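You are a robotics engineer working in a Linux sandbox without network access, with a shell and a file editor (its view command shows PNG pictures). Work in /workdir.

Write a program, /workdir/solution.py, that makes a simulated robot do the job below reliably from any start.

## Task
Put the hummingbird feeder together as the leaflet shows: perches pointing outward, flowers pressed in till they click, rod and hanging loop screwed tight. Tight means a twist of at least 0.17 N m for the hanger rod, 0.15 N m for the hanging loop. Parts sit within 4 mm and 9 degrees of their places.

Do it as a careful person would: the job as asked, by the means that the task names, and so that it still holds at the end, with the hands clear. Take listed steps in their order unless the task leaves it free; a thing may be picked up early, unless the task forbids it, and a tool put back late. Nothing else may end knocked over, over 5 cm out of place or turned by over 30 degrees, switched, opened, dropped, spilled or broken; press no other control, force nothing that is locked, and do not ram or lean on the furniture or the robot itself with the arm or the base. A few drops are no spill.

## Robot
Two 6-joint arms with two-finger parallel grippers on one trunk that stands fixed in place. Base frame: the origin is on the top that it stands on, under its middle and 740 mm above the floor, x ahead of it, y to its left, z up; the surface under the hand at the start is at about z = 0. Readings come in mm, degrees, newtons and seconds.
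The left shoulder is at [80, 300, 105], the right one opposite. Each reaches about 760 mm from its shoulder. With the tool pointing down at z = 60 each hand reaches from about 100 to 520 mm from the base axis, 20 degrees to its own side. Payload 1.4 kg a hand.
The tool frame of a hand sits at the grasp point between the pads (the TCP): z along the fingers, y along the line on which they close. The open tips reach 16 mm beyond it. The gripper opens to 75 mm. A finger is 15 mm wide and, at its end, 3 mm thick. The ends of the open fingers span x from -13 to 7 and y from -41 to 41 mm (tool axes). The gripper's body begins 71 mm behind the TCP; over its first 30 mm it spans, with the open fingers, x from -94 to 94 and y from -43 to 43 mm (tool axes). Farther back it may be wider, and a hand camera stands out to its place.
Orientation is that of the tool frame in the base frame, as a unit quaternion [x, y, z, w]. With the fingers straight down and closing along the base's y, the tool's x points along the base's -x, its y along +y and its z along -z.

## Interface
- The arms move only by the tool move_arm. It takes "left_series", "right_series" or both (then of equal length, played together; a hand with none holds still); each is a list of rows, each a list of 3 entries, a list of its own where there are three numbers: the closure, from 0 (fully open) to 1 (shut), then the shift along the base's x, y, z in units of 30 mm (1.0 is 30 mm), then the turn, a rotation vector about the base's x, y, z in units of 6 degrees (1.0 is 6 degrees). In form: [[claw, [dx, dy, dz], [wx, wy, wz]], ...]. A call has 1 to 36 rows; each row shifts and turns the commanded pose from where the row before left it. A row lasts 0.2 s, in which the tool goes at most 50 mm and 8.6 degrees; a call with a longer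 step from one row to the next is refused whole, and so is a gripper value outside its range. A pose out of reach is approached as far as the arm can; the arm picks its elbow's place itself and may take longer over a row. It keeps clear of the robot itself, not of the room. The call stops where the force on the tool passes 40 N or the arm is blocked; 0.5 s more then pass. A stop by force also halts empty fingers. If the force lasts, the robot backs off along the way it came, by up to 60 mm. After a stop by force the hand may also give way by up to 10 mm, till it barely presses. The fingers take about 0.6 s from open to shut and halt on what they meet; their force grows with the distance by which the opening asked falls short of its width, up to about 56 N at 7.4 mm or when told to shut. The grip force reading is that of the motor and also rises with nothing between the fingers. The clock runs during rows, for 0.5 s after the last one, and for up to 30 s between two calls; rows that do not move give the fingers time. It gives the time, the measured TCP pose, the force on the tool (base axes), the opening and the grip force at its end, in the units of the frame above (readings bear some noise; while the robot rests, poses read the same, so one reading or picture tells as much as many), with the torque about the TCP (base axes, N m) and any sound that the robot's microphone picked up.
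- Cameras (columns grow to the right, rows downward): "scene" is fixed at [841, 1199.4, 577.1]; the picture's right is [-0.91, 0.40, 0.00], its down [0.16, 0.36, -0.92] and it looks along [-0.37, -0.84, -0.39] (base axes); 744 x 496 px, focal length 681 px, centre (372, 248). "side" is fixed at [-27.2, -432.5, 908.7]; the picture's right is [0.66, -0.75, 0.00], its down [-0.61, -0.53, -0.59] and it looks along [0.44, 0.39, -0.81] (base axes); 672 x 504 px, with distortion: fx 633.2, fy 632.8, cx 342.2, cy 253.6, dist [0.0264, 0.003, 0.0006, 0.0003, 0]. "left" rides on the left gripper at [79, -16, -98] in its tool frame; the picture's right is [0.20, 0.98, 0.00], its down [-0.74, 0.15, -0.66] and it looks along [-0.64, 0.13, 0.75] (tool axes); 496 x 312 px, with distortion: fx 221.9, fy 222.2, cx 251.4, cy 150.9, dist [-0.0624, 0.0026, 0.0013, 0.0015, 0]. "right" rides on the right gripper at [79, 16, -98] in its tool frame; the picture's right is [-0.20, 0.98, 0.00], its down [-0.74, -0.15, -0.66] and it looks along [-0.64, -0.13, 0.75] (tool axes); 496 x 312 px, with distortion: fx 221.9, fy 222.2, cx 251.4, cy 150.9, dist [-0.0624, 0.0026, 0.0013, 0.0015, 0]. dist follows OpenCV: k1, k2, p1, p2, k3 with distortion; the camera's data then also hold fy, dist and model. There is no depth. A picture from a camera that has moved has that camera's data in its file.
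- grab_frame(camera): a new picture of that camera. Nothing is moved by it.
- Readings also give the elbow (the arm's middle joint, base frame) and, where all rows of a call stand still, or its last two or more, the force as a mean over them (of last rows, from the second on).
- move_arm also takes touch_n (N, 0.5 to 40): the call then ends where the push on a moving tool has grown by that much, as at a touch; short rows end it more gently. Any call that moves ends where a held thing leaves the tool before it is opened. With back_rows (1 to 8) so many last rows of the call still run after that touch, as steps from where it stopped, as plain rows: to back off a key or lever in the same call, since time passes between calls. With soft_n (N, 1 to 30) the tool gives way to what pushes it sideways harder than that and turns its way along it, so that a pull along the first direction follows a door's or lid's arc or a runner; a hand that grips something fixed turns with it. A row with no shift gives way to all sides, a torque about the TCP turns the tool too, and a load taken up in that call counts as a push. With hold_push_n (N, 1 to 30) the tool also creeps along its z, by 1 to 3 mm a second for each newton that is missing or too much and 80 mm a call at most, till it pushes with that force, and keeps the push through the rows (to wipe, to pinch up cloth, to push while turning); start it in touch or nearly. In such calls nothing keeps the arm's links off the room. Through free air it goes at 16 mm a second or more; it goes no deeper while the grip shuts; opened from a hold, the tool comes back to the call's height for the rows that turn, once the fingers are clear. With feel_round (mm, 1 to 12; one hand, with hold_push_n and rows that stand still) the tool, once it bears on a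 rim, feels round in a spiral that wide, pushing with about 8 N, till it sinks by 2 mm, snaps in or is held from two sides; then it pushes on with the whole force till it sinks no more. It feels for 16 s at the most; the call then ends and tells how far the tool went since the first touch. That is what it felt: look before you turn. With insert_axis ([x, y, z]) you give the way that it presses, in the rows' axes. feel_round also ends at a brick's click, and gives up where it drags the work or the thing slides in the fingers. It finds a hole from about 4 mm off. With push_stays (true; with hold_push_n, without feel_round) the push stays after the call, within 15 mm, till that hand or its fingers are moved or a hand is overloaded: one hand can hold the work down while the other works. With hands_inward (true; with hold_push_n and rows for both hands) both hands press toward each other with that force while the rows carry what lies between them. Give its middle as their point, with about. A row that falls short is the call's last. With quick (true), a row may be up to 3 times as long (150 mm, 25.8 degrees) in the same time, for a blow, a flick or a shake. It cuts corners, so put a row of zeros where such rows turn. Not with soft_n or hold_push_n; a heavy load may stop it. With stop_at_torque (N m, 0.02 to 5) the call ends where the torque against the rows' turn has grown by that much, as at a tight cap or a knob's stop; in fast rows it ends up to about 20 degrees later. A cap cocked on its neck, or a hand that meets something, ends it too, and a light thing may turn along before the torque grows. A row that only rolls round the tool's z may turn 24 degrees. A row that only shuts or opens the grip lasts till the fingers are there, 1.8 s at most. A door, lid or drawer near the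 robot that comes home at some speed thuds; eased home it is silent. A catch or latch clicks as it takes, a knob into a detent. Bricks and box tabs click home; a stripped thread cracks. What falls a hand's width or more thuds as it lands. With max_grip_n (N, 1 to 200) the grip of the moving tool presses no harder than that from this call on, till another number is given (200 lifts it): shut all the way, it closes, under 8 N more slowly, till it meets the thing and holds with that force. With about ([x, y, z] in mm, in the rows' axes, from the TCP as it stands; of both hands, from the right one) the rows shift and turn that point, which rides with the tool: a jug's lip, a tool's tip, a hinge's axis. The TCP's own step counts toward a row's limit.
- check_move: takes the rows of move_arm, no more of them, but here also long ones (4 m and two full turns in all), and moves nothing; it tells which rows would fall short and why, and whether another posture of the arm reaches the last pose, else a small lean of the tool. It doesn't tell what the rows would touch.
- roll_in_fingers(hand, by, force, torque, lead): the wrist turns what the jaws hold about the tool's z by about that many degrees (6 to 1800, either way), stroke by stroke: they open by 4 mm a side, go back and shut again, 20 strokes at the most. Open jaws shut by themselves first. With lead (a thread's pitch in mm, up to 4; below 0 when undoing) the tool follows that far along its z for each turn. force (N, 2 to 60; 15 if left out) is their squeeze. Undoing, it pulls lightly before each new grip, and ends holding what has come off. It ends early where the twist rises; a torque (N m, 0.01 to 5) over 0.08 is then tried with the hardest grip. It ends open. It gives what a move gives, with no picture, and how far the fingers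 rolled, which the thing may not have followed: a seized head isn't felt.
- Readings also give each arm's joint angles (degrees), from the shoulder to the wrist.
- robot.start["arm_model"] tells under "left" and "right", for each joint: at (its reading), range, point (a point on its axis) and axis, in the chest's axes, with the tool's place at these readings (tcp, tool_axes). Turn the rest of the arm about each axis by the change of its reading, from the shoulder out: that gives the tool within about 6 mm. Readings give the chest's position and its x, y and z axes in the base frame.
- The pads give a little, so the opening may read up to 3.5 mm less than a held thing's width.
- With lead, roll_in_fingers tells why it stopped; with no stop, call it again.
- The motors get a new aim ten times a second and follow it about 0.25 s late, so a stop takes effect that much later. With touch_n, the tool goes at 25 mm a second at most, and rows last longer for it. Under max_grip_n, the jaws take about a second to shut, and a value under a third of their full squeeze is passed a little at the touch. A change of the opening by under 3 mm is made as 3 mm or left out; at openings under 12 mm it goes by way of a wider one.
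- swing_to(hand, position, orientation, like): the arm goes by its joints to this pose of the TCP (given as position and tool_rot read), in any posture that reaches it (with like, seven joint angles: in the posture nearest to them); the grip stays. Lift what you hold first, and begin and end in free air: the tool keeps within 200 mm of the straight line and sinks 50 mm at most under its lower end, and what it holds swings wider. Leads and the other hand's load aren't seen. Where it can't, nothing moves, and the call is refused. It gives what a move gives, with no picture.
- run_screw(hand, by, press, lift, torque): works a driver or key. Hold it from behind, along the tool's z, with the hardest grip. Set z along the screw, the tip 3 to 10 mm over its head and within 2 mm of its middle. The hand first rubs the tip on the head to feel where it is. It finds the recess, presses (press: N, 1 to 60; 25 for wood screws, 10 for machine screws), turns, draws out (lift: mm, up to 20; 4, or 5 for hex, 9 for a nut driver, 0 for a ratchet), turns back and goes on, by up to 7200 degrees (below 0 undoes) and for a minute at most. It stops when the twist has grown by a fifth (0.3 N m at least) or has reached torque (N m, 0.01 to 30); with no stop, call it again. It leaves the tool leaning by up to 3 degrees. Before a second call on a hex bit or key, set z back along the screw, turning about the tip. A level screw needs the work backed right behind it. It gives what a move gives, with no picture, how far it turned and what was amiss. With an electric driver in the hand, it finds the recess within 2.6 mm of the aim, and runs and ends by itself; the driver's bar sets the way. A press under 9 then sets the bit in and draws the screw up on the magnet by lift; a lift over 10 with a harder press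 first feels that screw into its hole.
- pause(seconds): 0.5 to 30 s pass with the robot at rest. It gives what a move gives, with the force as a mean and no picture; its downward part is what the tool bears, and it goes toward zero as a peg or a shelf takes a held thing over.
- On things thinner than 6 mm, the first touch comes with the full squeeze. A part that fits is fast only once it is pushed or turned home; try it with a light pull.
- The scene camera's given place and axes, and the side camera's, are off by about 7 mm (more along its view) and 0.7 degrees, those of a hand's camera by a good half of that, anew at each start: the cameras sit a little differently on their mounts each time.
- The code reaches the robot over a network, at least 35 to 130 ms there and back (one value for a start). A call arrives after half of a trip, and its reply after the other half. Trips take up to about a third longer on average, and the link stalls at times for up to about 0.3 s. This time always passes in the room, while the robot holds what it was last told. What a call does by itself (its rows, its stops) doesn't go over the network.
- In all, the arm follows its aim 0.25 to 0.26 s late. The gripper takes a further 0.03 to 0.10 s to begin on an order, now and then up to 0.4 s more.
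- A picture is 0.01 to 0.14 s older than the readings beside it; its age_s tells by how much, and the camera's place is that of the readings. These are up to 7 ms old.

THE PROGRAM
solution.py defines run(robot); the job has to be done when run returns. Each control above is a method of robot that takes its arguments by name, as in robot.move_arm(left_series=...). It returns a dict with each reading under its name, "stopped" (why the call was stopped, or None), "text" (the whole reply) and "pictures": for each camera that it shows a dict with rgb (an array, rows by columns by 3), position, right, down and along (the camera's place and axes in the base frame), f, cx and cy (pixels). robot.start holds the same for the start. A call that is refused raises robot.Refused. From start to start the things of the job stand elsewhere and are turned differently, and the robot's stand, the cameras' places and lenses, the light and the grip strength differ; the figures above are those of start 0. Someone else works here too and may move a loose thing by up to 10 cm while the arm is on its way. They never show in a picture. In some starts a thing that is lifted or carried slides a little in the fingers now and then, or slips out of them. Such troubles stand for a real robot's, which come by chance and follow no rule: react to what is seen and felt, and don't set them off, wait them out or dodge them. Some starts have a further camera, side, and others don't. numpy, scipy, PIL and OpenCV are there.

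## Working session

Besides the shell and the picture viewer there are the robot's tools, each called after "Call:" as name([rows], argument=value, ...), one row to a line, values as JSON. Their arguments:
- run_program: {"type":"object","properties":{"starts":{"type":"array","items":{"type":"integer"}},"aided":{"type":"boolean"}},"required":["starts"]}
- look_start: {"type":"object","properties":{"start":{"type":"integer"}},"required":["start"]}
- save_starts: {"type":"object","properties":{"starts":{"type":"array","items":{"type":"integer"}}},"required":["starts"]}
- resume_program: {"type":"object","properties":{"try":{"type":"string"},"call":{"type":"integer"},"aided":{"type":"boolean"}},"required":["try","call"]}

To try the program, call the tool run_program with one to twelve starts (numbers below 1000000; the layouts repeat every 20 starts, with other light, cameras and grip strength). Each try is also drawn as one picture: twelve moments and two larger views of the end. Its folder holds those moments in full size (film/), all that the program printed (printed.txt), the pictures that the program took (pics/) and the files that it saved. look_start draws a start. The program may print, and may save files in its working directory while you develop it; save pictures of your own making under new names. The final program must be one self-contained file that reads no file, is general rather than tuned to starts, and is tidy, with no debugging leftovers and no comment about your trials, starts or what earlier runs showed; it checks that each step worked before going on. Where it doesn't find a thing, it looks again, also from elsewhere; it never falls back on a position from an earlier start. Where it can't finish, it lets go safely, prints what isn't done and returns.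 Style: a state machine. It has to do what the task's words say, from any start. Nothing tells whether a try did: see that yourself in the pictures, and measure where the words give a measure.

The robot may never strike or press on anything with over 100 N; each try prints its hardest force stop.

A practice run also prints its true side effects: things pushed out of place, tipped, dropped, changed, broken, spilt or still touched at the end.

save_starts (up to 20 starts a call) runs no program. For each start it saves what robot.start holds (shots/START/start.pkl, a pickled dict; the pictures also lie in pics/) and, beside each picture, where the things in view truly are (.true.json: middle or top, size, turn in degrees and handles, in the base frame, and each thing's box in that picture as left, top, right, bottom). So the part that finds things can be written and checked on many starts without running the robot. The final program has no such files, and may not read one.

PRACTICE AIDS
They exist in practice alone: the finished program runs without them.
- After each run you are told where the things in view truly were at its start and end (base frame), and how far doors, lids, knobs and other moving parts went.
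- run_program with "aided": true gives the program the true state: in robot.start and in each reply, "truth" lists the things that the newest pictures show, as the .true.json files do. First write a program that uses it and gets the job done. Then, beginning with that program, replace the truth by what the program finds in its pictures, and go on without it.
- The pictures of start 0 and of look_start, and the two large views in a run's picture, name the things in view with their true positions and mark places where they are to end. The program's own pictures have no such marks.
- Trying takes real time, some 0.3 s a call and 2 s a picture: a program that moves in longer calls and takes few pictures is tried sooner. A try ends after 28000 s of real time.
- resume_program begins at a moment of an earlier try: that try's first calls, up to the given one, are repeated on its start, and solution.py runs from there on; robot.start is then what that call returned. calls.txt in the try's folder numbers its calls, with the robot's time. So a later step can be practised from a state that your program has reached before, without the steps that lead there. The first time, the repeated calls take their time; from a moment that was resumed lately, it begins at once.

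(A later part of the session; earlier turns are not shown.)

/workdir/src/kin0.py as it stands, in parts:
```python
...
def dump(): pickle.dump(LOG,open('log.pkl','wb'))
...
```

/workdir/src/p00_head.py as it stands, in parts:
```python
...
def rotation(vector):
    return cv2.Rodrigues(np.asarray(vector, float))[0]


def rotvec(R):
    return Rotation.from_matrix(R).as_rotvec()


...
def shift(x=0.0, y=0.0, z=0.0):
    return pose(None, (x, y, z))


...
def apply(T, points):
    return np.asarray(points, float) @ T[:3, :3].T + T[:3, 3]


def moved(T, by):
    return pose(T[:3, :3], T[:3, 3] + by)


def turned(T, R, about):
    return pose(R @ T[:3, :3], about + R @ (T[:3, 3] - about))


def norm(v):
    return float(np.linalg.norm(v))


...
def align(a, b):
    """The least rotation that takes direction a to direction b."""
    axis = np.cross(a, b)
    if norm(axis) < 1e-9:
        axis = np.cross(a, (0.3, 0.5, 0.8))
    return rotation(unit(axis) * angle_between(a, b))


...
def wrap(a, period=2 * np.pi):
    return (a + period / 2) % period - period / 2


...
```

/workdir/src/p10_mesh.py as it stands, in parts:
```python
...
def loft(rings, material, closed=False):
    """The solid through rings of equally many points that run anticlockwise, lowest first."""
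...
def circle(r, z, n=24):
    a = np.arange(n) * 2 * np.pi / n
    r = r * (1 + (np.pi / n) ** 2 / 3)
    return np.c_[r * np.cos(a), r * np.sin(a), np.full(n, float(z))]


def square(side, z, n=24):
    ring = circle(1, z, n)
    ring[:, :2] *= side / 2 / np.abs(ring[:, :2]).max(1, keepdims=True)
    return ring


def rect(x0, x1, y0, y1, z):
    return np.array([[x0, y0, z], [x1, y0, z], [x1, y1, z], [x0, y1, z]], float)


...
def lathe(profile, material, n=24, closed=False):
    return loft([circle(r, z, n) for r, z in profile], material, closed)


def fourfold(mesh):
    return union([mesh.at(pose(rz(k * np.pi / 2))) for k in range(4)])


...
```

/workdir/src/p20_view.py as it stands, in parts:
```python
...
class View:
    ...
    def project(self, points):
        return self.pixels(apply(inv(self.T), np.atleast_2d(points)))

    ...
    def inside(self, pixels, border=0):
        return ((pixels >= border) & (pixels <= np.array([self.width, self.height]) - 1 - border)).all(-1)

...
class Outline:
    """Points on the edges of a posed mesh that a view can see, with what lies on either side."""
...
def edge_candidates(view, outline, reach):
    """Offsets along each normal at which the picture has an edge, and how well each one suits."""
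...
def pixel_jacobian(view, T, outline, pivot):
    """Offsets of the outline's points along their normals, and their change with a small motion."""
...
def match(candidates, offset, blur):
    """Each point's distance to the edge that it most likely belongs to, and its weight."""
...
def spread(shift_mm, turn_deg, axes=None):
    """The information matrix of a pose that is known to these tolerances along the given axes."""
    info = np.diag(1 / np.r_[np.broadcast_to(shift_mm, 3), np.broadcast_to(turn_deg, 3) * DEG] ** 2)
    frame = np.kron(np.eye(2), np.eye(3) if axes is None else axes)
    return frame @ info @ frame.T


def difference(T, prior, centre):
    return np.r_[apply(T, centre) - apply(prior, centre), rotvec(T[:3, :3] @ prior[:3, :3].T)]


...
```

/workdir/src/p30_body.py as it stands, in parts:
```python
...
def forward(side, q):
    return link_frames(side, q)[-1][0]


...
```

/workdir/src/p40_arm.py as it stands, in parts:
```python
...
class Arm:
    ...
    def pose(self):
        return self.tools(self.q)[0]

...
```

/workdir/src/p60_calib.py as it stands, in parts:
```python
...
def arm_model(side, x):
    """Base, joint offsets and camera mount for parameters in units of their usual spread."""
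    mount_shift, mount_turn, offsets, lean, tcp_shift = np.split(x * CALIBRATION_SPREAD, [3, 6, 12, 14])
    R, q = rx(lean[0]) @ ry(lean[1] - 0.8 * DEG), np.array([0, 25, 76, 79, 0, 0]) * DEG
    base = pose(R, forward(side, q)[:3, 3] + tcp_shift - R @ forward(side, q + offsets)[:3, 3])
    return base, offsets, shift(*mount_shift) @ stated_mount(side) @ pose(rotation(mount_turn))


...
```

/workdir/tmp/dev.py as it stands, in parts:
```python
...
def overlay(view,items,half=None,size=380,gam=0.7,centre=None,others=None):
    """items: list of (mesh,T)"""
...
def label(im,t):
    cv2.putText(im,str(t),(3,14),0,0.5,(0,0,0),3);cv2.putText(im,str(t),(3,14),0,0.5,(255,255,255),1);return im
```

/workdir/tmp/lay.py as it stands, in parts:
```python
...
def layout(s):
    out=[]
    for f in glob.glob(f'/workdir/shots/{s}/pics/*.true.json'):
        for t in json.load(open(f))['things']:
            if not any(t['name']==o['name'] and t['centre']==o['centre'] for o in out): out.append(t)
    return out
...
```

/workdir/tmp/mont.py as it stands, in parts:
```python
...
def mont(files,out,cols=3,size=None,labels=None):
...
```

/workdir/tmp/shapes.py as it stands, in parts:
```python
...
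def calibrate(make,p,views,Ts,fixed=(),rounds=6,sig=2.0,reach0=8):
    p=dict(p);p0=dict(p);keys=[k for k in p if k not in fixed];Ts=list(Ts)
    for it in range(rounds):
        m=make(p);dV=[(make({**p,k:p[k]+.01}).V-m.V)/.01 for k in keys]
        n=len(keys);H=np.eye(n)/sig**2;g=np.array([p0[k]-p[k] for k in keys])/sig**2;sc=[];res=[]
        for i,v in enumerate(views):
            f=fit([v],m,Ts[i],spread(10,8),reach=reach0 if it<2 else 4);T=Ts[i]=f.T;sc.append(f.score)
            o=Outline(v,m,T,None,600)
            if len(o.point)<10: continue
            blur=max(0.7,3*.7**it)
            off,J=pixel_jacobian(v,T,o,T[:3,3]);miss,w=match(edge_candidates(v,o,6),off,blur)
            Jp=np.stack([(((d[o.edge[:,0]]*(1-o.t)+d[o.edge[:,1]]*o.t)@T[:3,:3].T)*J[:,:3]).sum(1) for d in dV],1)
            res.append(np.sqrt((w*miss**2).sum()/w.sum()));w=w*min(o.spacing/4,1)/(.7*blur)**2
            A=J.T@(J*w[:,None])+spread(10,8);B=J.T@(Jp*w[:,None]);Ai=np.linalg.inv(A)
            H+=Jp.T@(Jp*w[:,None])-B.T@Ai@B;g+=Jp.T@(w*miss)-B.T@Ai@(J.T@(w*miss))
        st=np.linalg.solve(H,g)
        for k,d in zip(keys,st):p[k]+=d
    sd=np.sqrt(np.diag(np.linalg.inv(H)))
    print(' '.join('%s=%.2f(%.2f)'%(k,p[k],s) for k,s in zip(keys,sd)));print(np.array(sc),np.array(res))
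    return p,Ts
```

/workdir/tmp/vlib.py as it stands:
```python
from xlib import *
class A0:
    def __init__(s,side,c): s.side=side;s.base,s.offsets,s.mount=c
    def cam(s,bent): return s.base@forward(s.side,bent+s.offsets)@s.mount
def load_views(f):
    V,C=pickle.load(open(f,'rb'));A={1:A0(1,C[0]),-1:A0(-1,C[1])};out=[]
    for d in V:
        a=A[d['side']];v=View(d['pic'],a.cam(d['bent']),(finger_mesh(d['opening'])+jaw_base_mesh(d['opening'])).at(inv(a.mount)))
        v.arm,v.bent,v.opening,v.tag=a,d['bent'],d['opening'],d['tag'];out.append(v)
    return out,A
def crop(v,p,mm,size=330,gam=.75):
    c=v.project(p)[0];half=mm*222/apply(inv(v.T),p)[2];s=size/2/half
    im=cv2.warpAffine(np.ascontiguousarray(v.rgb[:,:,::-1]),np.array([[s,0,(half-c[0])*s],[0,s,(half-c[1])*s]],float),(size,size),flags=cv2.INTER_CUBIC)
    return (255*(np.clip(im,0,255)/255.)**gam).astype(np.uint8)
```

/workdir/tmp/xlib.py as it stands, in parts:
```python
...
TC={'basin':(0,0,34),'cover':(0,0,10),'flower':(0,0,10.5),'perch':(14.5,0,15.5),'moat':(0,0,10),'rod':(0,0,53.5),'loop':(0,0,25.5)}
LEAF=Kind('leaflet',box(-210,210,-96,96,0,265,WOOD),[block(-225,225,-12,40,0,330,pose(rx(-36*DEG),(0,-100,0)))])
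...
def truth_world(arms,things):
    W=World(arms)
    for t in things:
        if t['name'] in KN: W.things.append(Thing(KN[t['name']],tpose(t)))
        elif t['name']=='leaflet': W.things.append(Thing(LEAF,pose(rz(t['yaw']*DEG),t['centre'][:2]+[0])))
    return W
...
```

```bash
cd /workdir && cat tmp/lay.py tmp/mont.py; python -c "
import sys;sys.path.insert(0,'tmp')
from lay import layout
for t in layout(0): print(t)
for t in layout(3): print(t)
"; ls shots/0 shots/0/pics; cat shots/0/pics/*scene.true.json | head -c 2500
```

```text
import json,glob,numpy as np
def layout(s):
    out=[]
    for f in glob.glob(f'/workdir/shots/{s}/pics/*.true.json'):
        for t in json.load(open(f))['things']:
            if not any(t['name']==o['name'] and t['centre']==o['centre'] for o in out): out.append(t)
    return out
if __name__=='__main__':
  for s in range(20):
    L=layout(s);g=lambda n:[t for t in L if n in t['name']]
    f=lambda t:'%d,%d'%tuple(t['centre'][:2])
    dl=lambda t:int(np.hypot(t['centre'][0]-60,t['centre'][1]-300));dr=lambda t:int(np.hypot(t['centre'][0]-60,t['centre'][1]+300))
    b=g('basin')[0]
    print(s,'B',f(b),'L%d R%d'%(dl(b),dr(b)),'| P',[dl(t) for t in g('perch')],'F',[dl(t) for t in g('flower')],'| C',[dr(t) for t in g('cover')],'rod',[dr(t) for t in g('rod')],'M',[dr(t) for t in g('moat')],'lp',[dr(t) for t in g('loop')],'leaf',[f(t) for t in g('leaflet')])
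import sys,cv2,numpy as np
def mont(files,out,cols=3,size=None,labels=None):
    ims=[]
    for i,f in enumerate(files):
        im=cv2.imread(f) if isinstance(f,str) else f
        if im is None: continue
        if size: 
            s=min(size[0]/im.shape[1],size[1]/im.shape[0]); im=cv2.resize(im,None,fx=s,fy=s,interpolation=cv2.INTER_CUBIC if s>1 else cv2.INTER_AREA)
        im=im.copy()
        if labels: cv2.putText(im,str(labels[i]),(3,14),0,0.5,(255,0,255),1)
        ims.append(im)
    H=max(i.shape[0] for i in ims);W=max(i.shape[1] for i in ims)
    rows=(len(ims)+cols-1)//cols
    M=np.zeros((rows*H,cols*W,3),np.uint8)
    for k,im in enumerate(ims):
        M[(k//cols)*H:(k//cols)*H+im.shape[0],(k%cols)*W:(k%cols)*W+im.shape[1]]=im
    cv2.imwrite(out,M)
if __name__=='__main__':
    import os
    out=sys.argv[1];cols=int(sys.argv[2]);sc=float(sys.argv[3]);fs=sys.argv[4:]
    im=cv2.imread(fs[0])
    mont(fs,out,cols,(int(im.shape[1]*sc),int(im.shape[0]*sc)),[os.path.basename(f) for f in fs])
{'name': 'feeder basin', 'centre': [428.0, 37.0, 34.0], 'size': [190.0, 190.0, 68.0], 'yaw': -9.0, 'tilt': 0, 'foot_top_z': [0.0, 68.0], 'box': [261, 219, 353, 296]}
{'name': 'feeder cover', 'centre': [224.0, -247.0, 10.0], 'size': [149.0, 149.0, 20.0], 'yaw': -66.0, 'tilt': 0, 'foot_top_z': [0.0, 20.0], 'box': [306, 408, 411, 507]}
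{'name': 'bird perch', 'centre': [593.0, 464.0, 6.0], 'size': [42.0, 42.0, 31.0], 'yaw': 56.0, 'tilt': 37, 'foot_top_z': [-19.0, 31.0]}
{'name': 'bird perch', 'centre': [498.0, 214.0, 6.0], 'size': [42.0, 42.0, 31.0], 'yaw': 81.0, 'tilt': 37, 'foot_top_z': [-19.0, 31.0], 'box': [249, 178, 273, 197]}
{'name': 'bird perch', 'centre': [168.0, 180.0, 6.0], 'size': [42.0, 42.0, 31.0], 'yaw': 112.0, 'tilt': 37, 'foot_top_z': [-19.0, 31.0], 'box': [120, 297, 152, 320]}
{'name': 'bird perch', 'centre': [178.0, 259.0, 6.0], 'size': [42.0, 42.0, 31.0], 'yaw': 154.0, 'tilt': 37, 'foot_top_z': [-19.0, 31.0], 'box': [98, 269, 128, 297]}
{'name': 'ant moat', 'centre': [504.0, -377.0, 16.0], 'size': [50.0, 50.0, 20.0], 'yaw': 89.0, 'tilt': 15, 'foot_top_z': [-2.0, 34.0], 'box': [522, 350, 559, 384]}
{'name': 'feeding flower', 'centre': [265.0, 126.0, 11.0], 'size': [31.0, 31.0, 21.0], 'yaw': -150.0, 'tilt': 0, 'foot_top_z': [0.0, 21.0], 'box': [194, 279, 213, 297]}
{'name': 'feeding flower', 'centre': [234.0, 53.0, 11.0], 'size': [31.0, 31.0, 21.0], 'yaw': -84.0, 'tilt': 0, 'foot_top_z': [0.0, 21.0], 'box': [209, 315, 230, 335]}
{'name': 'feeding flower', 'centre': [502.0, 318.0, 11.0], 'size': [31.0, 31.0, 21.0], 'yaw': -155.0, 'tilt': 0, 'foot_top_z': [0.0, 21.0], 'box': [220, 152, 237, 166]}
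{'name': 'feeding flower', 'centre': [275.0, 313.0, 11.0], 'size': [31.0, 31.0, 21.0], 'yaw': -56.0, 'tilt': 180, 'foot_top_z': [0.0, 21.0], 'box': [130, 224, 149, 241]}
{'name': 'hanger rod', 'centre': [470.0, -210.0, 66.0], 'size': [24.0, 24.0, 107.0], 'yaw': -90.0, 'tilt': 0, 'foot_top_z': [12.0, 119.0]}
{'name': 'hanging loop', 'centre': [510.0, -124.0, 8.0], 'size': [34.0, 20.0, 51.0], 'yaw': 135.0, 'tilt': 101, 'foot_top_z': [-10.0, 25.0], 'box': [400, 269, 419, 288]}
{'name': 'leaflet', 'centre': [672.0, 12.0, 133.0], 'size': [420.0, 193.0, 265.0], 'yaw': -92.0, 'tilt': 0, 'foot_top_z': [0.0, 265.0], 'box': [291, 10, 552, 267]}
{'name': 'feeder basin', 'centre': [417.0, -127.0, 34.0], 'size': [190.0, 190.0, 68.0], 'yaw': 173.0, 'tilt': 0, 'foot_top_z': [0.0, 68.0], 'box': [311, 241, 379, 305]}
{'name': 'feeder cover', 'centre': [297.0, -401.0, 10.0], 'size': [149.0, 149.0, 20.0], 'yaw': 176.0, 'tilt': 0, 'foot_top_z': [0.0, 20.0], 'box': [401, 360, 494, 445]}
{'name': 'bird perch', 'centre': [156.0, 252.0, 6.0], 'size': [42.0, 42.0, 31.0], 'yaw': -139.0, 'tilt': 37, 'foot_top_z': [-19.0, 31.0], 'box': [91, 261, 115, 285]}
{'name': 'bird perch', 'centre': [172.0, 192.0, 6.0], 'size': [42.0, 42.0, 31.0], 'yaw': 65.0, 'tilt': 37, 'foot_top_z': [-19.0, 31.0], 'box': [118, 269, 142, 291]}
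{'name': 'bird perch', 'centre': [333.0, 72.0, 14.0], 'size': [42.0, 42.0, 31.0], 'yaw': -18.0, 'tilt': 90, 'foot_top_z': [-13.0, 41.0], 'box': [228, 245, 256, 267]}
{'name': 'bird perch', 'centre': [224.0, -67.0, 6.0], 'size': [42.0, 42.0, 31.0], 'yaw': 135.0, 'tilt': 37, 'foot_top_z': [-19.0, 31.0], 'box': [244, 318, 272, 344]}
{'name': 'ant moat', 'centre': [529.0, -478.0, 10.0], 'size': [50.0, 50.0, 20.0], 'yaw': 34.0, 'tilt': 0, 'foot_top_z': [0.0, 20.0], 'box': [536, 310, 567, 339]}
{'name': 'feeding flower', 'centre': [475.0, 303.0, 11.0], 'size': [31.0, 31.0, 21.0], 'yaw': -72.0, 'tilt': 0, 'foot_top_z': [0.0, 21.0], 'box': [195, 160, 210, 173]}
{'name': 'feeding flower', 'centre': [465.0, 161.0, 11.0], 'size': [31.0, 31.0, 21.0], 'yaw': 39.0, 'tilt': 0, 'foot_top_z': [0.0, 21.0], 'box': [242, 188, 257, 202]}
{'name': 'feeding flower', 'centre': [463.0, 59.0, 11.0], 'size': [31.0, 31.0, 21.0], 'yaw': 14.0, 'tilt': 0, 'foot_top_z': [0.0, 21.0], 'box': [280, 209, 296, 224]}
{'name': 'feeding flower', 'centre': [217.0, 37.0, 11.0], 'size': [31.0, 31.0, 21.0], 'yaw': -5.0, 'tilt': 0, 'foot_top_z': [0.0, 21.0], 'box': [201, 293, 220, 310]}
{'name': 'hanger rod', 'centre': [470.0, -310.0, 66.0], 'size': [24.0, 24.0, 107.0], 'yaw': -90.0, 'tilt': 0, 'foot_top_z': [12.0, 119.0], 'box': [443, 273, 458, 306]}
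{'name': 'hanging loop', 'centre': [248.0, -168.0, 8.0], 'size': [34.0, 20.0, 51.0], 'yaw': -12.0, 'tilt': 101, 'foot_top_z': [-10.0, 25.0], 'box': [298, 335, 317, 360]}
{'name': 'leaflet', 'centre': [669.0, -3.0, 133.0], 'size': [420.0, 193.0, 265.0], 'yaw': -94.0, 'tilt': 0, 'foot_top_z': [0.0, 265.0], 'box': [268, 21, 489, 201]}
shots/0:
pics
start.pkl

shots/0/pics:
000_left.json
000_left.png
000_left.true.json
000_right.json
000_right.png
000_right.true.json
000_scene.json
000_scene.png
000_scene.true.json
000_side.json
000_side.png
000_side.true.json
{"time_s": 0.0, "things": [{"name": "feeder basin", "centre": [428.0, 37.0, 34.0], "size": [190.0, 190.0, 68.0], "yaw": -9.0, "tilt": 0, "foot_top_z": [0.0, 68.0], "box": [268, 236, 364, 285]}, {"name": "feeder cover", "centre": [224.0, -247.0, 10.0], "size": [149.0, 149.0, 20.0], "yaw": -66.0, "tilt": 0, "foot_top_z": [0.0, 20.0], "box": [325, 197, 385, 214]}, {"name": "bird perch", "centre": [593.0, 464.0, 6.0], "size": [42.0, 42.0, 31.0], "yaw": 56.0, "tilt": 37, "foot_top_z": [-19.0, 31.0], "box": [293, 386, 324, 419]}, {"name": "bird perch", "centre": [498.0, 214.0, 6.0], "size": [42.0, 42.0, 31.0], "yaw": 81.0, "tilt": 37, "foot_top_z": [-19.0, 31.0], "box": [305, 296, 330, 321]}, {"name": "bird perch", "centre": [168.0, 180.0, 6.0], "size": [42.0, 42.0, 31.0], "yaw": 112.0, "tilt": 37, "foot_top_z": [-19.0, 31.0], "box": [457, 257, 483, 279]}, {"name": "bird perch", "centre": [178.0, 259.0, 6.0], "size": [42.0, 42.0, 31.0], "yaw": 154.0, "tilt": 37, "foot_top_z": [-19.0, 31.0], "box": [472, 274, 499, 295]}, {"name": "ant moat", "centre": [504.0, -377.0, 16.0], "size": [50.0, 50.0, 20.0], "yaw": 89.0, "tilt": 15, "foot_top_z": [-2.0, 34.0], "box": [218, 196, 240, 208]}, {"name": "feeding flower", "centre": [265.0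, 126.0, 11.0], "size": [31.0, 31.0, 21.0], "yaw": -150.0, "tilt": 0, "foot_top_z": [0.0, 21.0], "box": [404, 258, 419, 271]}, {"name": "feeding flower", "centre": [234.0, 53.0, 11.0], "size": [31.0, 31.0, 21.0], "yaw": -84.0, "tilt": 0, "foot_top_z": [0.0, 21.0], "box": [407, 242, 415, 255]}, {"name": "feeding flower", "centre": [502.0, 318.0, 11.0], "size": [31.0, 31.0, 21.0], "yaw": -155.0, "tilt": 0, "foot_top_z": [0.0, 21.0], "box": [324, 327, 344, 344]}, {"name": "feeding flower", "centre": [275.0, 313.0, 11.0], "size": [31.0, 31.0, 21.0], "yaw": -56.0, "tilt": 180, "foot_top_z": [0.0, 21.0], "box": [446, 301, 464, 317]}, {"name": "hanger rod", "centre": [470.0, -210.0, 66.0], "size": [24.0, 24.0, 107.0], "yaw": -90.0, "tilt": 0, "foot_top_z": [12.0, 119.0], "box": [255, 179, 267, 226]}, {"name": "hanging loop", "centre": [510.0, -124.0, 8.0], "size": [34.0, 20.0, 51.0], "yaw": 135.0, "tilt": 101, "foot_top_z": [-10.0, 25.0], "box": [245, 232, 264, 249]}, {"name": "leaflet", "centre": [672.0, 12.0, 133.0], "size": [420.0, 193.0, 265.0], "yaw": -92.0, "tilt": 0, "foot_top_z": [0.0, 265.0], "box": [128, 125, 270, 350]}]}
```

View /workdir/start0/pics/000_side.png

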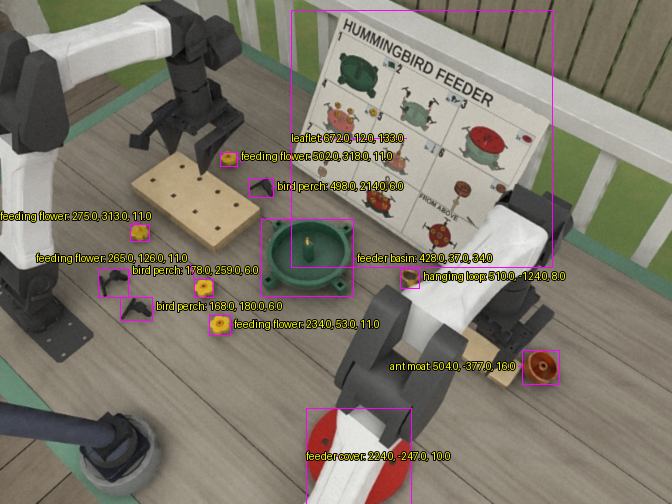

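```bash
cd /workdir && cat > tmp/shapes2.py <<'EOF'
from dev import *
def basin(p):
    bowl=lathe([(p['r0'],0),(p['r1'],p['z1']),(p['ro'],p['z2']),(p['ro'],p['h']),(p['ri'],p['h']),(p['rf'],p['zf'])],GREEN,40)
    w=p['lw']/2;s=p['s']/2
    lug=loft([rect(64,p['lx'],-w,w,p['lz0']),rect(64,p['lx'],-w,w,p['lz'])]+[rect(p['sx']-s,p['sx']+s,-s,s,z) for z in (p['lz'],p['lz']-14)],GREEN)
    sq=lambda s,z:rect(-s/2,s/2,-s/2,s/2,z)
    post=loft([sq(p['pw'],2),sq(p['pw'],p['pc']),sq(p['pt'],p['pz'])],GREEN)
    return bowl+fourfold(lug)+post+lathe([(p['sr'],p['pz']-1),(p['sr'],p['top']-.8),(p['sr']-.8,p['top'])],BRASS,12)
def cover(p):
    m=loft([circle(p['r'],0,40),circle(p['r'],p['t'],40),circle(p['hr'],p['t'],40),circle(p['hr'],p['h'],40),square(p['s'],p['h'],40),square(p['s'],0,40)],RED,True)
    return m+fourfold(lathe([(p['fr'],p['t']-.5),(p['fr'],p['t']+.03)],HOLE,12).at(shift(p['fx'])))
def flower(p):
    a=np.radians(np.arange(40)*9.);d=wrap(a,2*np.pi/5)
    r=p['c']*np.cos(d)+np.sqrt(p['r']**2-(p['c']*np.sin(d))**2)
    ring=lambda z:np.c_[r*np.cos(a),r*np.sin(a),0*a+z]
    return loft([ring(p['z0']),ring(p['z1'])],YELLOW)+lathe([(p['tr'],0),(p['sr'],p['tz']),(p['sr'],p['z0']+1)],YELLOW,12)+lathe([(p['er'],p['z1']-1),(p['er'],p['top'])],ORANGE,12)
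def perch(p):
    sq=lambda s,z:rect(-s/2,s/2,-s/2,s/2,z)
    m=loft([sq(p['tip'],0),sq(p['peg'],p['tz']),sq(p['peg'],p['z0']+1)],BLACK)+box(-p['bx']/2,p['bx']/2,-p['by']/2,p['by']/2,p['z0'],p['top'],BLACK)
    m=m+lathe([(p['ar'],0),(p['ar'],p['L'])],BLACK,10).at(pose(ry(np.pi/2),(0,0,p['az'])))
    return m+lathe([(p['br'],-p['w']),(p['br'],p['w'])],BLACK,10).at(pose(rx(np.pi/2),(p['L'],0,p['az'])))
def moat(p): return lathe([(p['r0'],0),(p['r'],p['h']),(p['ri'],p['h']),(p['rf'],p['f']),(p['tr'],p['f']),(p['tr'],p['th']),(p['hr'],p['th']),(p['hr'],0)],COPPER,28,True)
def rod(p): return lathe([(p['br'],0),(p['br'],p['bz']),(p['r'],p['cz']),(p['r'],p['f0']),(p['fr'],p['f0']),(p['fr'],p['f1']),(p['tr'],p['f1']),(p['tr'],p['top'])],BRASS,16)
def loop(p):
    m=lathe([(p['hr'],10),(p['hr'],0),(p['br'],0),(p['br'],p['bz']),(p['nr'],p['cz'])],BRASS,16)
    a=np.arange(8)*2*np.pi/8
    return m+lathe(list(zip(p['R']+p['r']*np.cos(a),p['r']*np.sin(a))),BRASS,16,True).at(pose(rx(np.pi/2),(0,0,p['z'])))
MAKE=dict(basin=basin,cover=cover,flower=flower,perch=perch,moat=moat,rod=rod,loop=loop)
P0=dict(basin=dict(r0=58,r1=64.3,z1=8,z2=29,ro=71.3,h=34.3,ri=63.4,rf=63.9,zf=7.7,lw=17.8,lx=95,lz0=9.3,lz=26.2,sx=86.3,s=8.6,pw=14,pc=51,pt=11,pz=54,sr=2.9,top=68),
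 cover=dict(r=74.5,t=5.6,hr=16.8,h=19.8,s=15,fr=5,fx=50.2),flower=dict(c=8.3,r=7.8,z0=11.7,z1=19.5,tr=2.7,tz=3,sr=4.4,er=5.5,top=21),
 perch=dict(tip=6.7,peg=8.1,tz=3.5,z0=16.3,bx=13.2,by=13.2,top=30,ar=2.9,L=32.3,az=24.9,br=2.9,w=21),
 moat=dict(r0=25,r=25,h=19.8,ri=22.5,rf=22,f=3,tr=7.3,th=19.6,hr=3.4),rod=dict(br=12.1,bz=14.3,r=4,cz=20.7,f0=72,fr=9.3,f1=75.5,tr=2.8,top=107),
 loop=dict(hr=3.4,br=10.1,bz=14,nr=4,cz=21,R=14.2,r=2.6,z=34))
EOF
cat > tmp/ba1.py <<'EOF'
# initial poses for the bundle
from vlib import *
import shapes2 as S2
out={}
for s in (0,3):
    views,A=load_views(f'/workdir/runs/021_start{s}/v.pkl')
    W=truth_world([],layout(s));things=[t for t in W.things if t.kind is not LEAF];ims=[]
    for t in things:
        m=S2.MAKE[t.kind.name](S2.P0[t.kind.name])
        vs=[v for v in views if v.tag==t.kind.name and v.inside(v.project(t.centre),20)[0] and norm(v.project(t.centre)[0]-(250,85))<70]
        if not vs: print('none',t.kind.name);continue
        cands=[t.T]
        if t.kind is FLOWER: cands=[t.T@pose(rz(a*DEG)) for a in (0,18,36,54)]
        if t.kind is LOOP: cands=[t.T@pose(rz(a*DEG)) for a in (0,45,90,135)]+[moved(turned(t.T,rz(b*DEG),t.centre),0)@pose(rz(a*DEG)) for a in (0,90) for b in (90,180,270)]
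        if t.kind is PERCH and abs(t.T[2,2])<.1: cands=[turned(t.T,rz(b*DEG)@rotation(t.T[:3,2]*a*DEG),t.centre) for a in range(0,360,30) for b in (0,90,180,270)]
        if t.kind is MOAT: cands=[turned(t.T,rz(b*DEG),t.centre) for b in (0,90,180,270)]
        if t.kind is COVER or t.kind is BASIN: cands=[t.T]
        f=max((fit(vs[:7],m,T,spread(4,10),reach=8) for T in cands),key=lambda f:f.score)
        print(s,t.kind.name,len(vs),round(f.score,2),difference(f.T,t.T,np.array(TC[t.kind.name]))*[1,1,1,57,57,57]);t.T=f.T
        ims.append(label(overlay(vs[0],[(m,f.T)],size=260),'%s %.2f'%(t.kind.name,f.score)))
    out[s]=[(t.kind.name,t.T) for t in things];mont(ims,f'/workdir/tmp/o{s}.png',5)
pickle.dump(out,open('/workdir/tmp/ba_init.pkl','wb'))
EOF
cd tmp && time python ba1.py
```

```text
0 basin 30 0.87 [-0.42 -0.2   0.09 -0.07 -0.05 -0.16]
0 cover 7 0.66 [-1.72  0.27  1.69 -0.24 -0.01 -0.1 ]
0 perch 3 0.91 [-0.14  0.68  0.63 -0.06  0.39 -1.11]
0 perch 3 0.8 [-1.46  0.59  1.29  0.75 -0.79  0.35]
0 perch 4 0.74 [-1.36  1.71  0.64  0.97  0.44  0.37]
0 perch 3 0.61 [-2.48  0.28  2.31  1.18 -0.2   0.2 ]
0 moat 7 0.72 [  -0.82    0.42    0.66   16.14    3.04 -106.94]
0 flower 3 0.79 [-1.03 -0.5   1.2   1.07 -2.34 -1.19]
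0 flower 4 0.71 [-0.9   0.36  1.99  0.96 -0.59 -0.74]
0 flower 3 0.92 [-0.75 -0.59  0.69  1.15 -1.73  0.19]
0 flower 3 0.84 [ -2.05  -1.5    0.8   -0.87  -1.81 -35.04]
0 rod 7 0.9 [-1.03  0.12  0.84  0.11 -0.06 13.45]
0 loop 7 0.79 [ 0.4  -0.37 -0.79  5.54  7.91 -0.3 ]
3 basin 30 0.86 [-0.6  -0.54 -0.05 -0.1  -0.05  0.14]
3 cover 7 0.78 [-0.82 -0.2   1.37  0.13  0.05  0.28]
3 perch 4 0.92 [-3.22 -0.02  1.86 -0.16  0.58 -0.1 ]
3 perch 4 0.92 [-1.46  2.4   1.44  1.1  -0.4  -0.76]
3 perch 3 0.76 [  -0.86   -0.94    0.53   53.5  -106.38  -58.23]
3 perch 3 0.94 [-0.96  1.33 -0.01  0.68 -0.41  0.67]
3 moat 7 0.58 [  0.26  -1.1    0.23  -0.19   0.04 -10.98]
3 flower 3 0.83 [-0.5  -0.02  0.62  0.02 -1.83 -0.41]
3 flower 3 0.72 [ 0.22 -0.31  0.11 -0.25 -1.83 -0.15]
3 flower 3 0.85 [-0.22 -0.93  0.21 -0.56 -2.27 -0.44]
3 flower 3 0.85 [-0.56 -0.26  0.48 -1.64 -0.84 -0.15]
3 rod 7 0.73 [-0.4  -0.38  0.65  0.23 -0.46 -3.81]
3 loop 7 0.57 [-1.36  0.44  0.11 -2.6  -6.42  1.09]
real	0m7.339s
user	0m8.252s
sys	0m0.752s
```

```bash
cd /workdir/tmp && cat > ba2.py <<'EOF'
from vlib import *
import shapes2 as S2
init=pickle.load(open('ba_init.pkl','rb'))
P=copy.deepcopy(S2.P0);keys=[(k,n) for k in P for n in P[k]];NS=len(keys);KI={k:i for i,k in enumerate(keys)}
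known={('basin','lx'):(95,.25),('basin','top'):(68,.3),('cover','r'):(74.5,.25),('cover','h'):(20,.3),('flower','top'):(21,.3),('perch','w'):(21,.25),('moat','r'):(25,.25),('moat','h'):(20,.3),('rod','top'):(107,.3),('rod','br'):(12,.25),('loop','br'):(10,.25)}
def unmodel(side,a):
    f=lambda x:np.r_[difference(arm_model(side,x)[0],a.base,np.zeros(3))*[1,1,1,300,300,300],(arm_model(side,x)[1]-a.offsets)*300,difference(arm_model(side,x)[2],a.mount,np.zeros(3))*[1,1,1,300,300,300]]
    return least_squares(f,np.zeros(17)).x
D=[];n=NS
for s in (0,3):
    views,A=load_views(f'/workdir/runs/021_start{s}/v.pkl')
    d=dict(s=s,views=views,x={k:unmodel(k,A[k]) for k in A},things=[[k,T] for k,T in init[s]],dv=np.zeros((len(views),6)),bias={k:np.zeros(7) for k in A},f={k:0. for k in A})
    d['ia']={1:n,-1:n+17};n+=34;d['it']=n;n+=6*len(d['things']);d['iv']=n;n+=6*len(views);d['ib']={1:n,-1:n+7};n+=14;d['if']={1:n,-1:n+1};n+=2
    for v in views: v.f0=v.focal.copy()
    d['truth']=[t for t in truth_world([],layout(s)).things if t.kind is not LEAF];D.append(d)
KINDS=list(P)
def cam(side,x,bent):
    b,o,m=arm_model(side,x);return b@forward(side,bent+o)@m
SV=np.r_[[.5]*3,[.15*DEG]*3]
for it in range(9):
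    blur=max(.7,2.2*.72**it)
    M={k:S2.MAKE[k](P[k]) for k in P};dV={k:[(S2.MAKE[k]({**P[k],q:P[k][q]+.01}).V-M[k].V)/.01 for q in P[k]] for k in P}
    H=np.zeros((n,n));g=np.zeros(n);res={k:[0,0] for k in P}
    def prior(i,val,sd): H[i,i]+=1/sd**2;g[i]-=val/sd**2
    for k in keys: m,sd=known.get(k,(S2.P0[k[0]][k[1]],1.5));prior(KI[k],P[k[0]][k[1]]-m,sd)
    for d in D:
        for side in (1,-1):
            for j in range(17): prior(d['ia'][side]+j,d['x'][side][j],1)
            for j in range(7): prior(d['ib'][side]+j,d['bias'][side][j],.4)
            prior(d['if'][side],d['f'][side],float(os.environ.get('FS',.01)))
        for j,(k,T) in enumerate(d['things']):
            i=d['it']+6*j;tt=d['truth'][j]
            c=np.array(TC[k]);dd=apply(T,c)-apply(tt.T,c)
            level=abs(tt.T[2,2])>.999
            # truth centre (rounded to 1 mm), exact height for level things
            Jc=np.c_[np.eye(3),-np.cross(np.eye(3),T[:3,:3]@c).T*-1];Jc=np.c_[np.eye(3),np.cross(np.eye(3),T[:3,:3]@c).T]
            w=1/np.array([.35,.35,.35] if k not in('perch','loop') else [1.5]*3)**2
            if level and tt.T[2,2]>0: dd[2]=T[2,3]-(12 if k=='rod' else 0);Jc[2]=[0,0,1,0,0,0];w[2]=1/.1**2
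            H[i:i+6,i:i+6]+=Jc.T@(Jc*w[:,None]);g[i:i+6]-=Jc.T@(w*dd)
            r=rotvec(align(tt.T[:3,2],T[:3,2]))
            for a in range(3): prior(i+3+a,r[a] if level and a<2 else 0,.1*DEG if level and a<2 else 10*DEG)
        for vi,v in enumerate(d['views']):
            side=v.arm.side;x=d['x'][side];C=cam(side,x,v.bent);pv=C[:3,3].copy()
            Ja=np.stack([difference(cam(side,x+.001*e,v.bent),C,np.zeros(3))/.001 for e in np.eye(17)],1)
            v.T=moved(turned(C,rotation(d['dv'][vi,3:]),pv),d['dv'][vi,:3]);v.focal=v.f0*(1+d['f'][side])
            for a in range(6): prior(d['iv']+6*vi+a,d['dv'][vi,a],SV[a])
            for j,(k,T) in enumerate(d['things']):
                c=apply(T,TC[k]);pc=apply(inv(v.T),c)
                if pc[2]<40 or norm(pc)>(420 if k in('basin','cover') else 300) or not v.inside(v.project(c),-20)[0]: continue
                o=Outline(v,M[k],T,None,500)
                if len(o.point)<10: continue
                off,J=pixel_jacobian(v,T,o,T[:3,3]);_,Jv=pixel_jacobian(v,T,o,pv)
                bo=(o.outer==NOTHING)*1.;ki=KINDS.index(k)
                miss,w=match(edge_candidates(v,o,5),off+bo*d['bias'][side][ki],blur)
                if (w>.5).mean()<.35: continue
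                res[k][0]+=(w*miss**2).sum();res[k][1]+=w.sum()
                w=w*min(o.spacing/4,1)/(.7*blur)**2
                Jp=np.stack([(((q[o.edge[:,0]]*(1-o.t)+q[o.edge[:,1]]*o.t)@T[:3,:3].T)*J[:,:3]).sum(1) for q in dV[k]],1)
                JJ=np.c_[Jp,J,-Jv@Ja,-Jv,bo,((o.pixel-v.centre)*o.normal).sum(1)]
                idx=np.r_[[KI[(k,q)] for q in P[k]],d['it']+6*j+np.arange(6),d['ia'][side]+np.arange(17),d['iv']+6*vi+np.arange(6),d['ib'][side]+ki,d['if'][side]]
                H[np.ix_(idx,idx)]+=JJ.T@(JJ*w[:,None]);g[idx]+=JJ.T@(w*miss)
    Hi=np.linalg.inv(H);st_=Hi@g;sd=np.sqrt(np.diag(Hi))
    for k in keys: P[k[0]][k[1]]+=st_[KI[k]]
    for d in D:
        for side in (1,-1): d['x'][side]+=st_[d['ia'][side]:][:17];d['bias'][side]+=st_[d['ib'][side]:][:7];d['f'][side]+=st_[d['if'][side]]
        d['dv']+=st_[d['iv']:][:6*len(d['views'])].reshape(-1,6)
        for j,t in enumerate(d['things']): s6=st_[d['it']+6*j:][:6];t[1]=moved(turned(t[1],rotation(s6[3:]),t[1][:3,3]),s6[:3])
    print(it,{k:round(np.sqrt(a/b),2) for k,(a,b) in res.items()})
for k in P: print(k,' '.join('%s=%.2f(%.2f)'%(q,P[k][q],sd[KI[k,q]]) for q in P[k]))
for d in D:
    print('start',d['s'],'f',{k:round(v*100,2) for k,v in d['f'].items()},'bias',d['bias'],'dv',d['dv'].std(0)*[1,1,1,57,57,57])
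    for (k,T),t in zip(d['things'],d['truth']): print(' ',k,apply(T,TC[k])-apply(t.T,TC[k]),'low %.2f'%apply(T,S2.MAKE[k](P[k]).V)[:,2].min(),'up',T[2,:3].round(3))
pickle.dump((P,[dict(s=d['s'],x=d['x'],things=d['things'],cams=[v.T for v in d['views']],f=d['f']) for d in D]),open('ba_out.pkl','wb'))
EOF
time python ba2.py
```

```text
0 {'basin': np.float64(0.84), 'cover': np.float64(0.9), 'flower': np.float64(0.93), 'perch': np.float64(1.03), 'moat': np.float64(1.01), 'rod': np.float64(1.03), 'loop': np.float64(1.19)}
1 {'basin': np.float64(0.57), 'cover': np.float64(0.43), 'flower': np.float64(0.52), 'perch': np.float64(0.53), 'moat': np.float64(0.62), 'rod': np.float64(0.52), 'loop': np.float64(0.77)}
2 {'basin': np.float64(0.48), 'cover': np.float64(0.35), 'flower': np.float64(0.43), 'perch': np.float64(0.38), 'moat': np.float64(0.54), 'rod': np.float64(0.43), 'loop': np.float64(0.7)}
3 {'basin': np.float64(0.41), 'cover': np.float64(0.31), 'flower': np.float64(0.4), 'perch': np.float64(0.33), 'moat': np.float64(0.48), 'rod': np.float64(0.38), 'loop': np.float64(0.64)}
4 {'basin': np.float64(0.37), 'cover': np.float64(0.3), 'flower': np.float64(0.37), 'perch': np.float64(0.31), 'moat': np.float64(0.44), 'rod': np.float64(0.35), 'loop': np.float64(0.6)}
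5 {'basin': np.float64(0.36), 'cover': np.float64(0.3), 'flower': np.float64(0.36), 'perch': np.float64(0.31), 'moat': np.float64(0.43), 'rod': np.float64(0.35), 'loop': np.float64(0.59)}
6 {'basin': np.float64(0.36), 'cover': np.float64(0.3), 'flower': np.float64(0.32), 'perch': np.float64(0.31), 'moat': np.float64(0.43), 'rod': np.float64(0.35), 'loop': np.float64(0.59)}
7 {'basin': np.float64(0.36), 'cover': np.float64(0.3), 'flower': np.float64(0.38), 'perch': np.float64(0.31), 'moat': np.float64(0.43), 'rod': np.float64(0.35), 'loop': np.float64(0.59)}
8 {'basin': np.float64(0.36), 'cover': np.float64(0.3), 'flower': np.float64(0.37), 'perch': np.float64(0.31), 'moat': np.float64(0.43), 'rod': np.float64(0.34), 'loop': np.float64(0.58)}
basin r0=52.14(0.28) r1=63.95(0.07) z1=7.04(0.13) z2=28.91(0.13) ro=71.21(0.03) h=33.89(0.10) ri=63.32(0.02) rf=63.46(0.03) zf=7.73(0.11) lw=17.82(0.03) lx=94.76(0.03) lz0=7.87(0.11) lz=25.72(0.10) sx=86.09(0.03) s=8.61(0.03) pw=14.01(0.03) pc=51.33(0.84) pt=13.69(0.24) pz=51.37(0.18) sr=2.85(0.02) top=67.07(0.11)
cover r=74.59(0.04) t=5.64(0.05) hr=16.79(0.02) h=19.28(0.05) s=14.69(0.06) fr=4.80(0.02) fx=50.12(0.03)
flower c=8.26(0.04) r=8.00(0.03) z0=11.91(0.09) z1=20.36(0.09) tr=2.84(0.08) tz=3.87(0.70) sr=3.97(0.12) er=5.68(0.02) top=20.64(0.09)
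perch tip=5.12(0.13) peg=7.85(0.04) tz=3.18(0.14) z0=17.37(0.08) bx=12.87(0.05) by=13.15(0.04) top=30.47(0.08) ar=2.75(0.02) L=31.99(0.03) az=25.94(0.08) br=2.73(0.02) w=20.90(0.03)
moat r0=24.54(0.08) r=25.15(0.05) h=19.30(0.10) ri=21.75(0.03) rf=22.12(0.07) f=3.01(0.15) tr=7.10(0.03) th=19.19(0.11) hr=3.03(0.06)
rod br=12.25(0.03) bz=14.50(0.08) r=3.88(0.02) cz=20.92(0.13) f0=71.59(0.09) fr=8.96(0.03) f1=74.74(0.09) tr=2.82(0.01) top=106.27(0.11)
loop hr=3.12(0.07) br=9.54(0.03) bz=13.31(0.05) nr=2.85(0.19) cz=19.63(0.12) R=13.62(0.01) r=1.60(0.03) z=32.40(0.04)
start 0 f {1: np.float64(0.04), -1: np.float64(0.04)} bias {1: array([-0.14, -0.17,  0.01,  0.19,  0.  ,  0.  ,  0.  ]), -1: array([-0.06, -0.19,  0.  ,  0.22, -0.97, -0.08,  0.64])} dv [0.26 0.27 0.27 0.08 0.1  0.08]
  basin [ 0.27  0.09 -0.07] low -0.20 up [-0.  0.  1.]
  cover [-0.41 -0.06 -0.01] low -0.05 up [-0.  0.  1.]
  perch [ 0.9   0.86 -0.96] low -0.14 up [-0.61  0.    0.79]
  perch [ 0.08  1.04 -0.95] low -0.04 up [-0.61 -0.    0.8 ]
  perch [-0.65  1.21 -0.53] low 0.38 up [-0.61 -0.    0.79]
  perch [-0.28  1.09 -0.47] low 0.21 up [-0.6  -0.01  0.8 ]
  moat [-0.02 -0.27  0.23] low 0.00 up [-0.15  0.22  0.96]
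  flower [ 0.06  0.06 -0.45] low 0.04 up [-0.  0.  1.]
  flower [-0.06 -0.02 -0.47] low 0.02 up [-0.  0.  1.]
  flower [ 0.11  0.03 -0.5 ] low -0.00 up [-0. -0.  1.]
  flower [-0.34 -0.15 -0.24] low 0.62 up [ 0.  0. -1.]
  rod [ 0.28  0.08 -0.48] low 12.01 up [-0. -0.  1.]
  loop [ 1.63  0.24 -1.06] low -0.12 up [ 0.16  0.97 -0.19]
start 3 f {1: np.float64(-0.05), -1: np.float64(-0.17)} bias {1: array([-0.14, -0.08,  0.01,  0.19,  0.  , -0.13,  0.51]), -1: array([-0.16, -0.26,  0.1 , -0.06, -0.61, -0.24,  0.58])} dv [0.3  0.33 0.27 0.1  0.11 0.09]
  basin [-0.18 -0.2  -0.06] low -0.19 up [ 0. -0.  1.]
  cover [-0.07  0.    0.01] low -0.03 up [0. 0. 1.]
  perch [-0.58  0.17 -0.03] low 0.80 up [-0.6  -0.01  0.8 ]
  perch [ 0.2   1.32 -0.26] low 0.67 up [-0.61  0.    0.8 ]
  perch [0.06 0.33 0.03] low -0.12 up [0.36 0.93 0.  ]
  perch [-0.59  0.9  -0.65] low 0.21 up [-0.6 -0.   0.8]
  moat [ 0.25 -0.75 -0.  ] low -0.02 up [0. 0. 1.]
  flower [-0.03  0.15 -0.49] low 0.00 up [-0.  0.  1.]
  flower [-0.05  0.23 -0.45] low 0.05 up [ 0. -0.  1.]
  flower [-0.07  0.24 -0.59] low -0.10 up [0. 0. 1.]
  flower [-0.    0.35 -0.47] low 0.02 up [0. 0. 1.]
  rod [ 0.24 -0.14 -0.45] low 12.04 up [0. 0. 1.]
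  loop [-1.19 -0.92 -0.36] low 0.62 up [ 0.12  0.97 -0.2 ]
real	0m28.197s
user	0m52.612s
sys	0m1.493s
```

```bash
cd /workdir/tmp && cat > ba3.py <<'EOF'
from vlib import *
import shapes2 as S2
P,D=pickle.load(open('ba_out.pkl','rb'));ims=[]
want=sys.argv[1].split(',');N=int(sys.argv[2])
for d in D:
    views,A=load_views(f'/workdir/runs/021_start{d["s"]}/v.pkl')
    for v,C in zip(views,d['cams']): v.T=C
    for kind in want:
      for k,T in d['things']:
        if k!=kind: continue
        vs=[v for v in views if v.tag==k and norm(v.project(apply(T,TC[k]))[0]-(250,85))<70][:N]
        for v in vs:
            ims.append(crop(v,apply(T,TC[k]),32,300));ims.append(overlay(v,[(S2.MAKE[k](P[k]),T)],size=300,centre=v.project(apply(T,TC[k]))[0],half=32*222/apply(inv(v.T),apply(T,TC[k]))[2]))
mont(ims,'o.png',6)
EOF
python ba3.py loop 6
```

```text
(no output)
```

View /workdir/tmp/o.png

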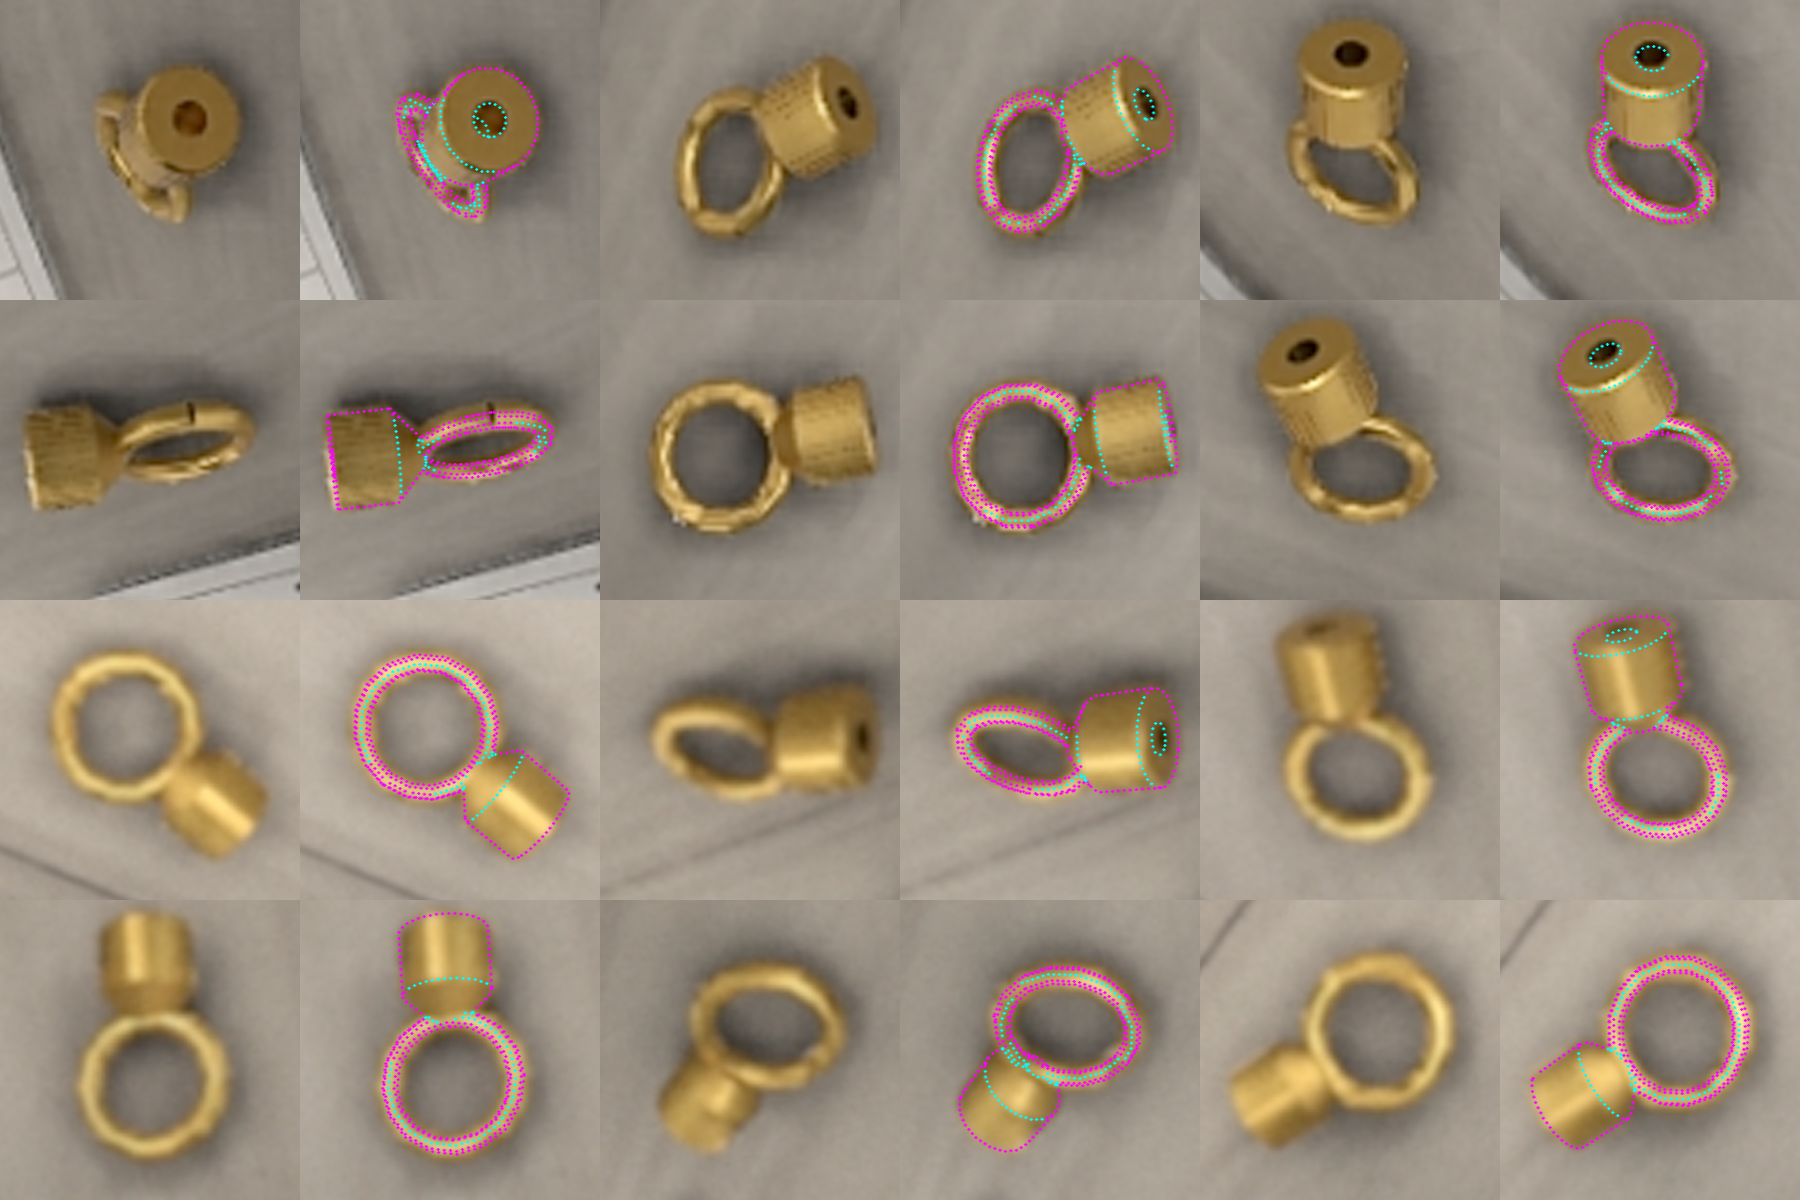

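```bash
cd /workdir/tmp && python ba3.py moat,rod 3
```

```text
(no output)
```

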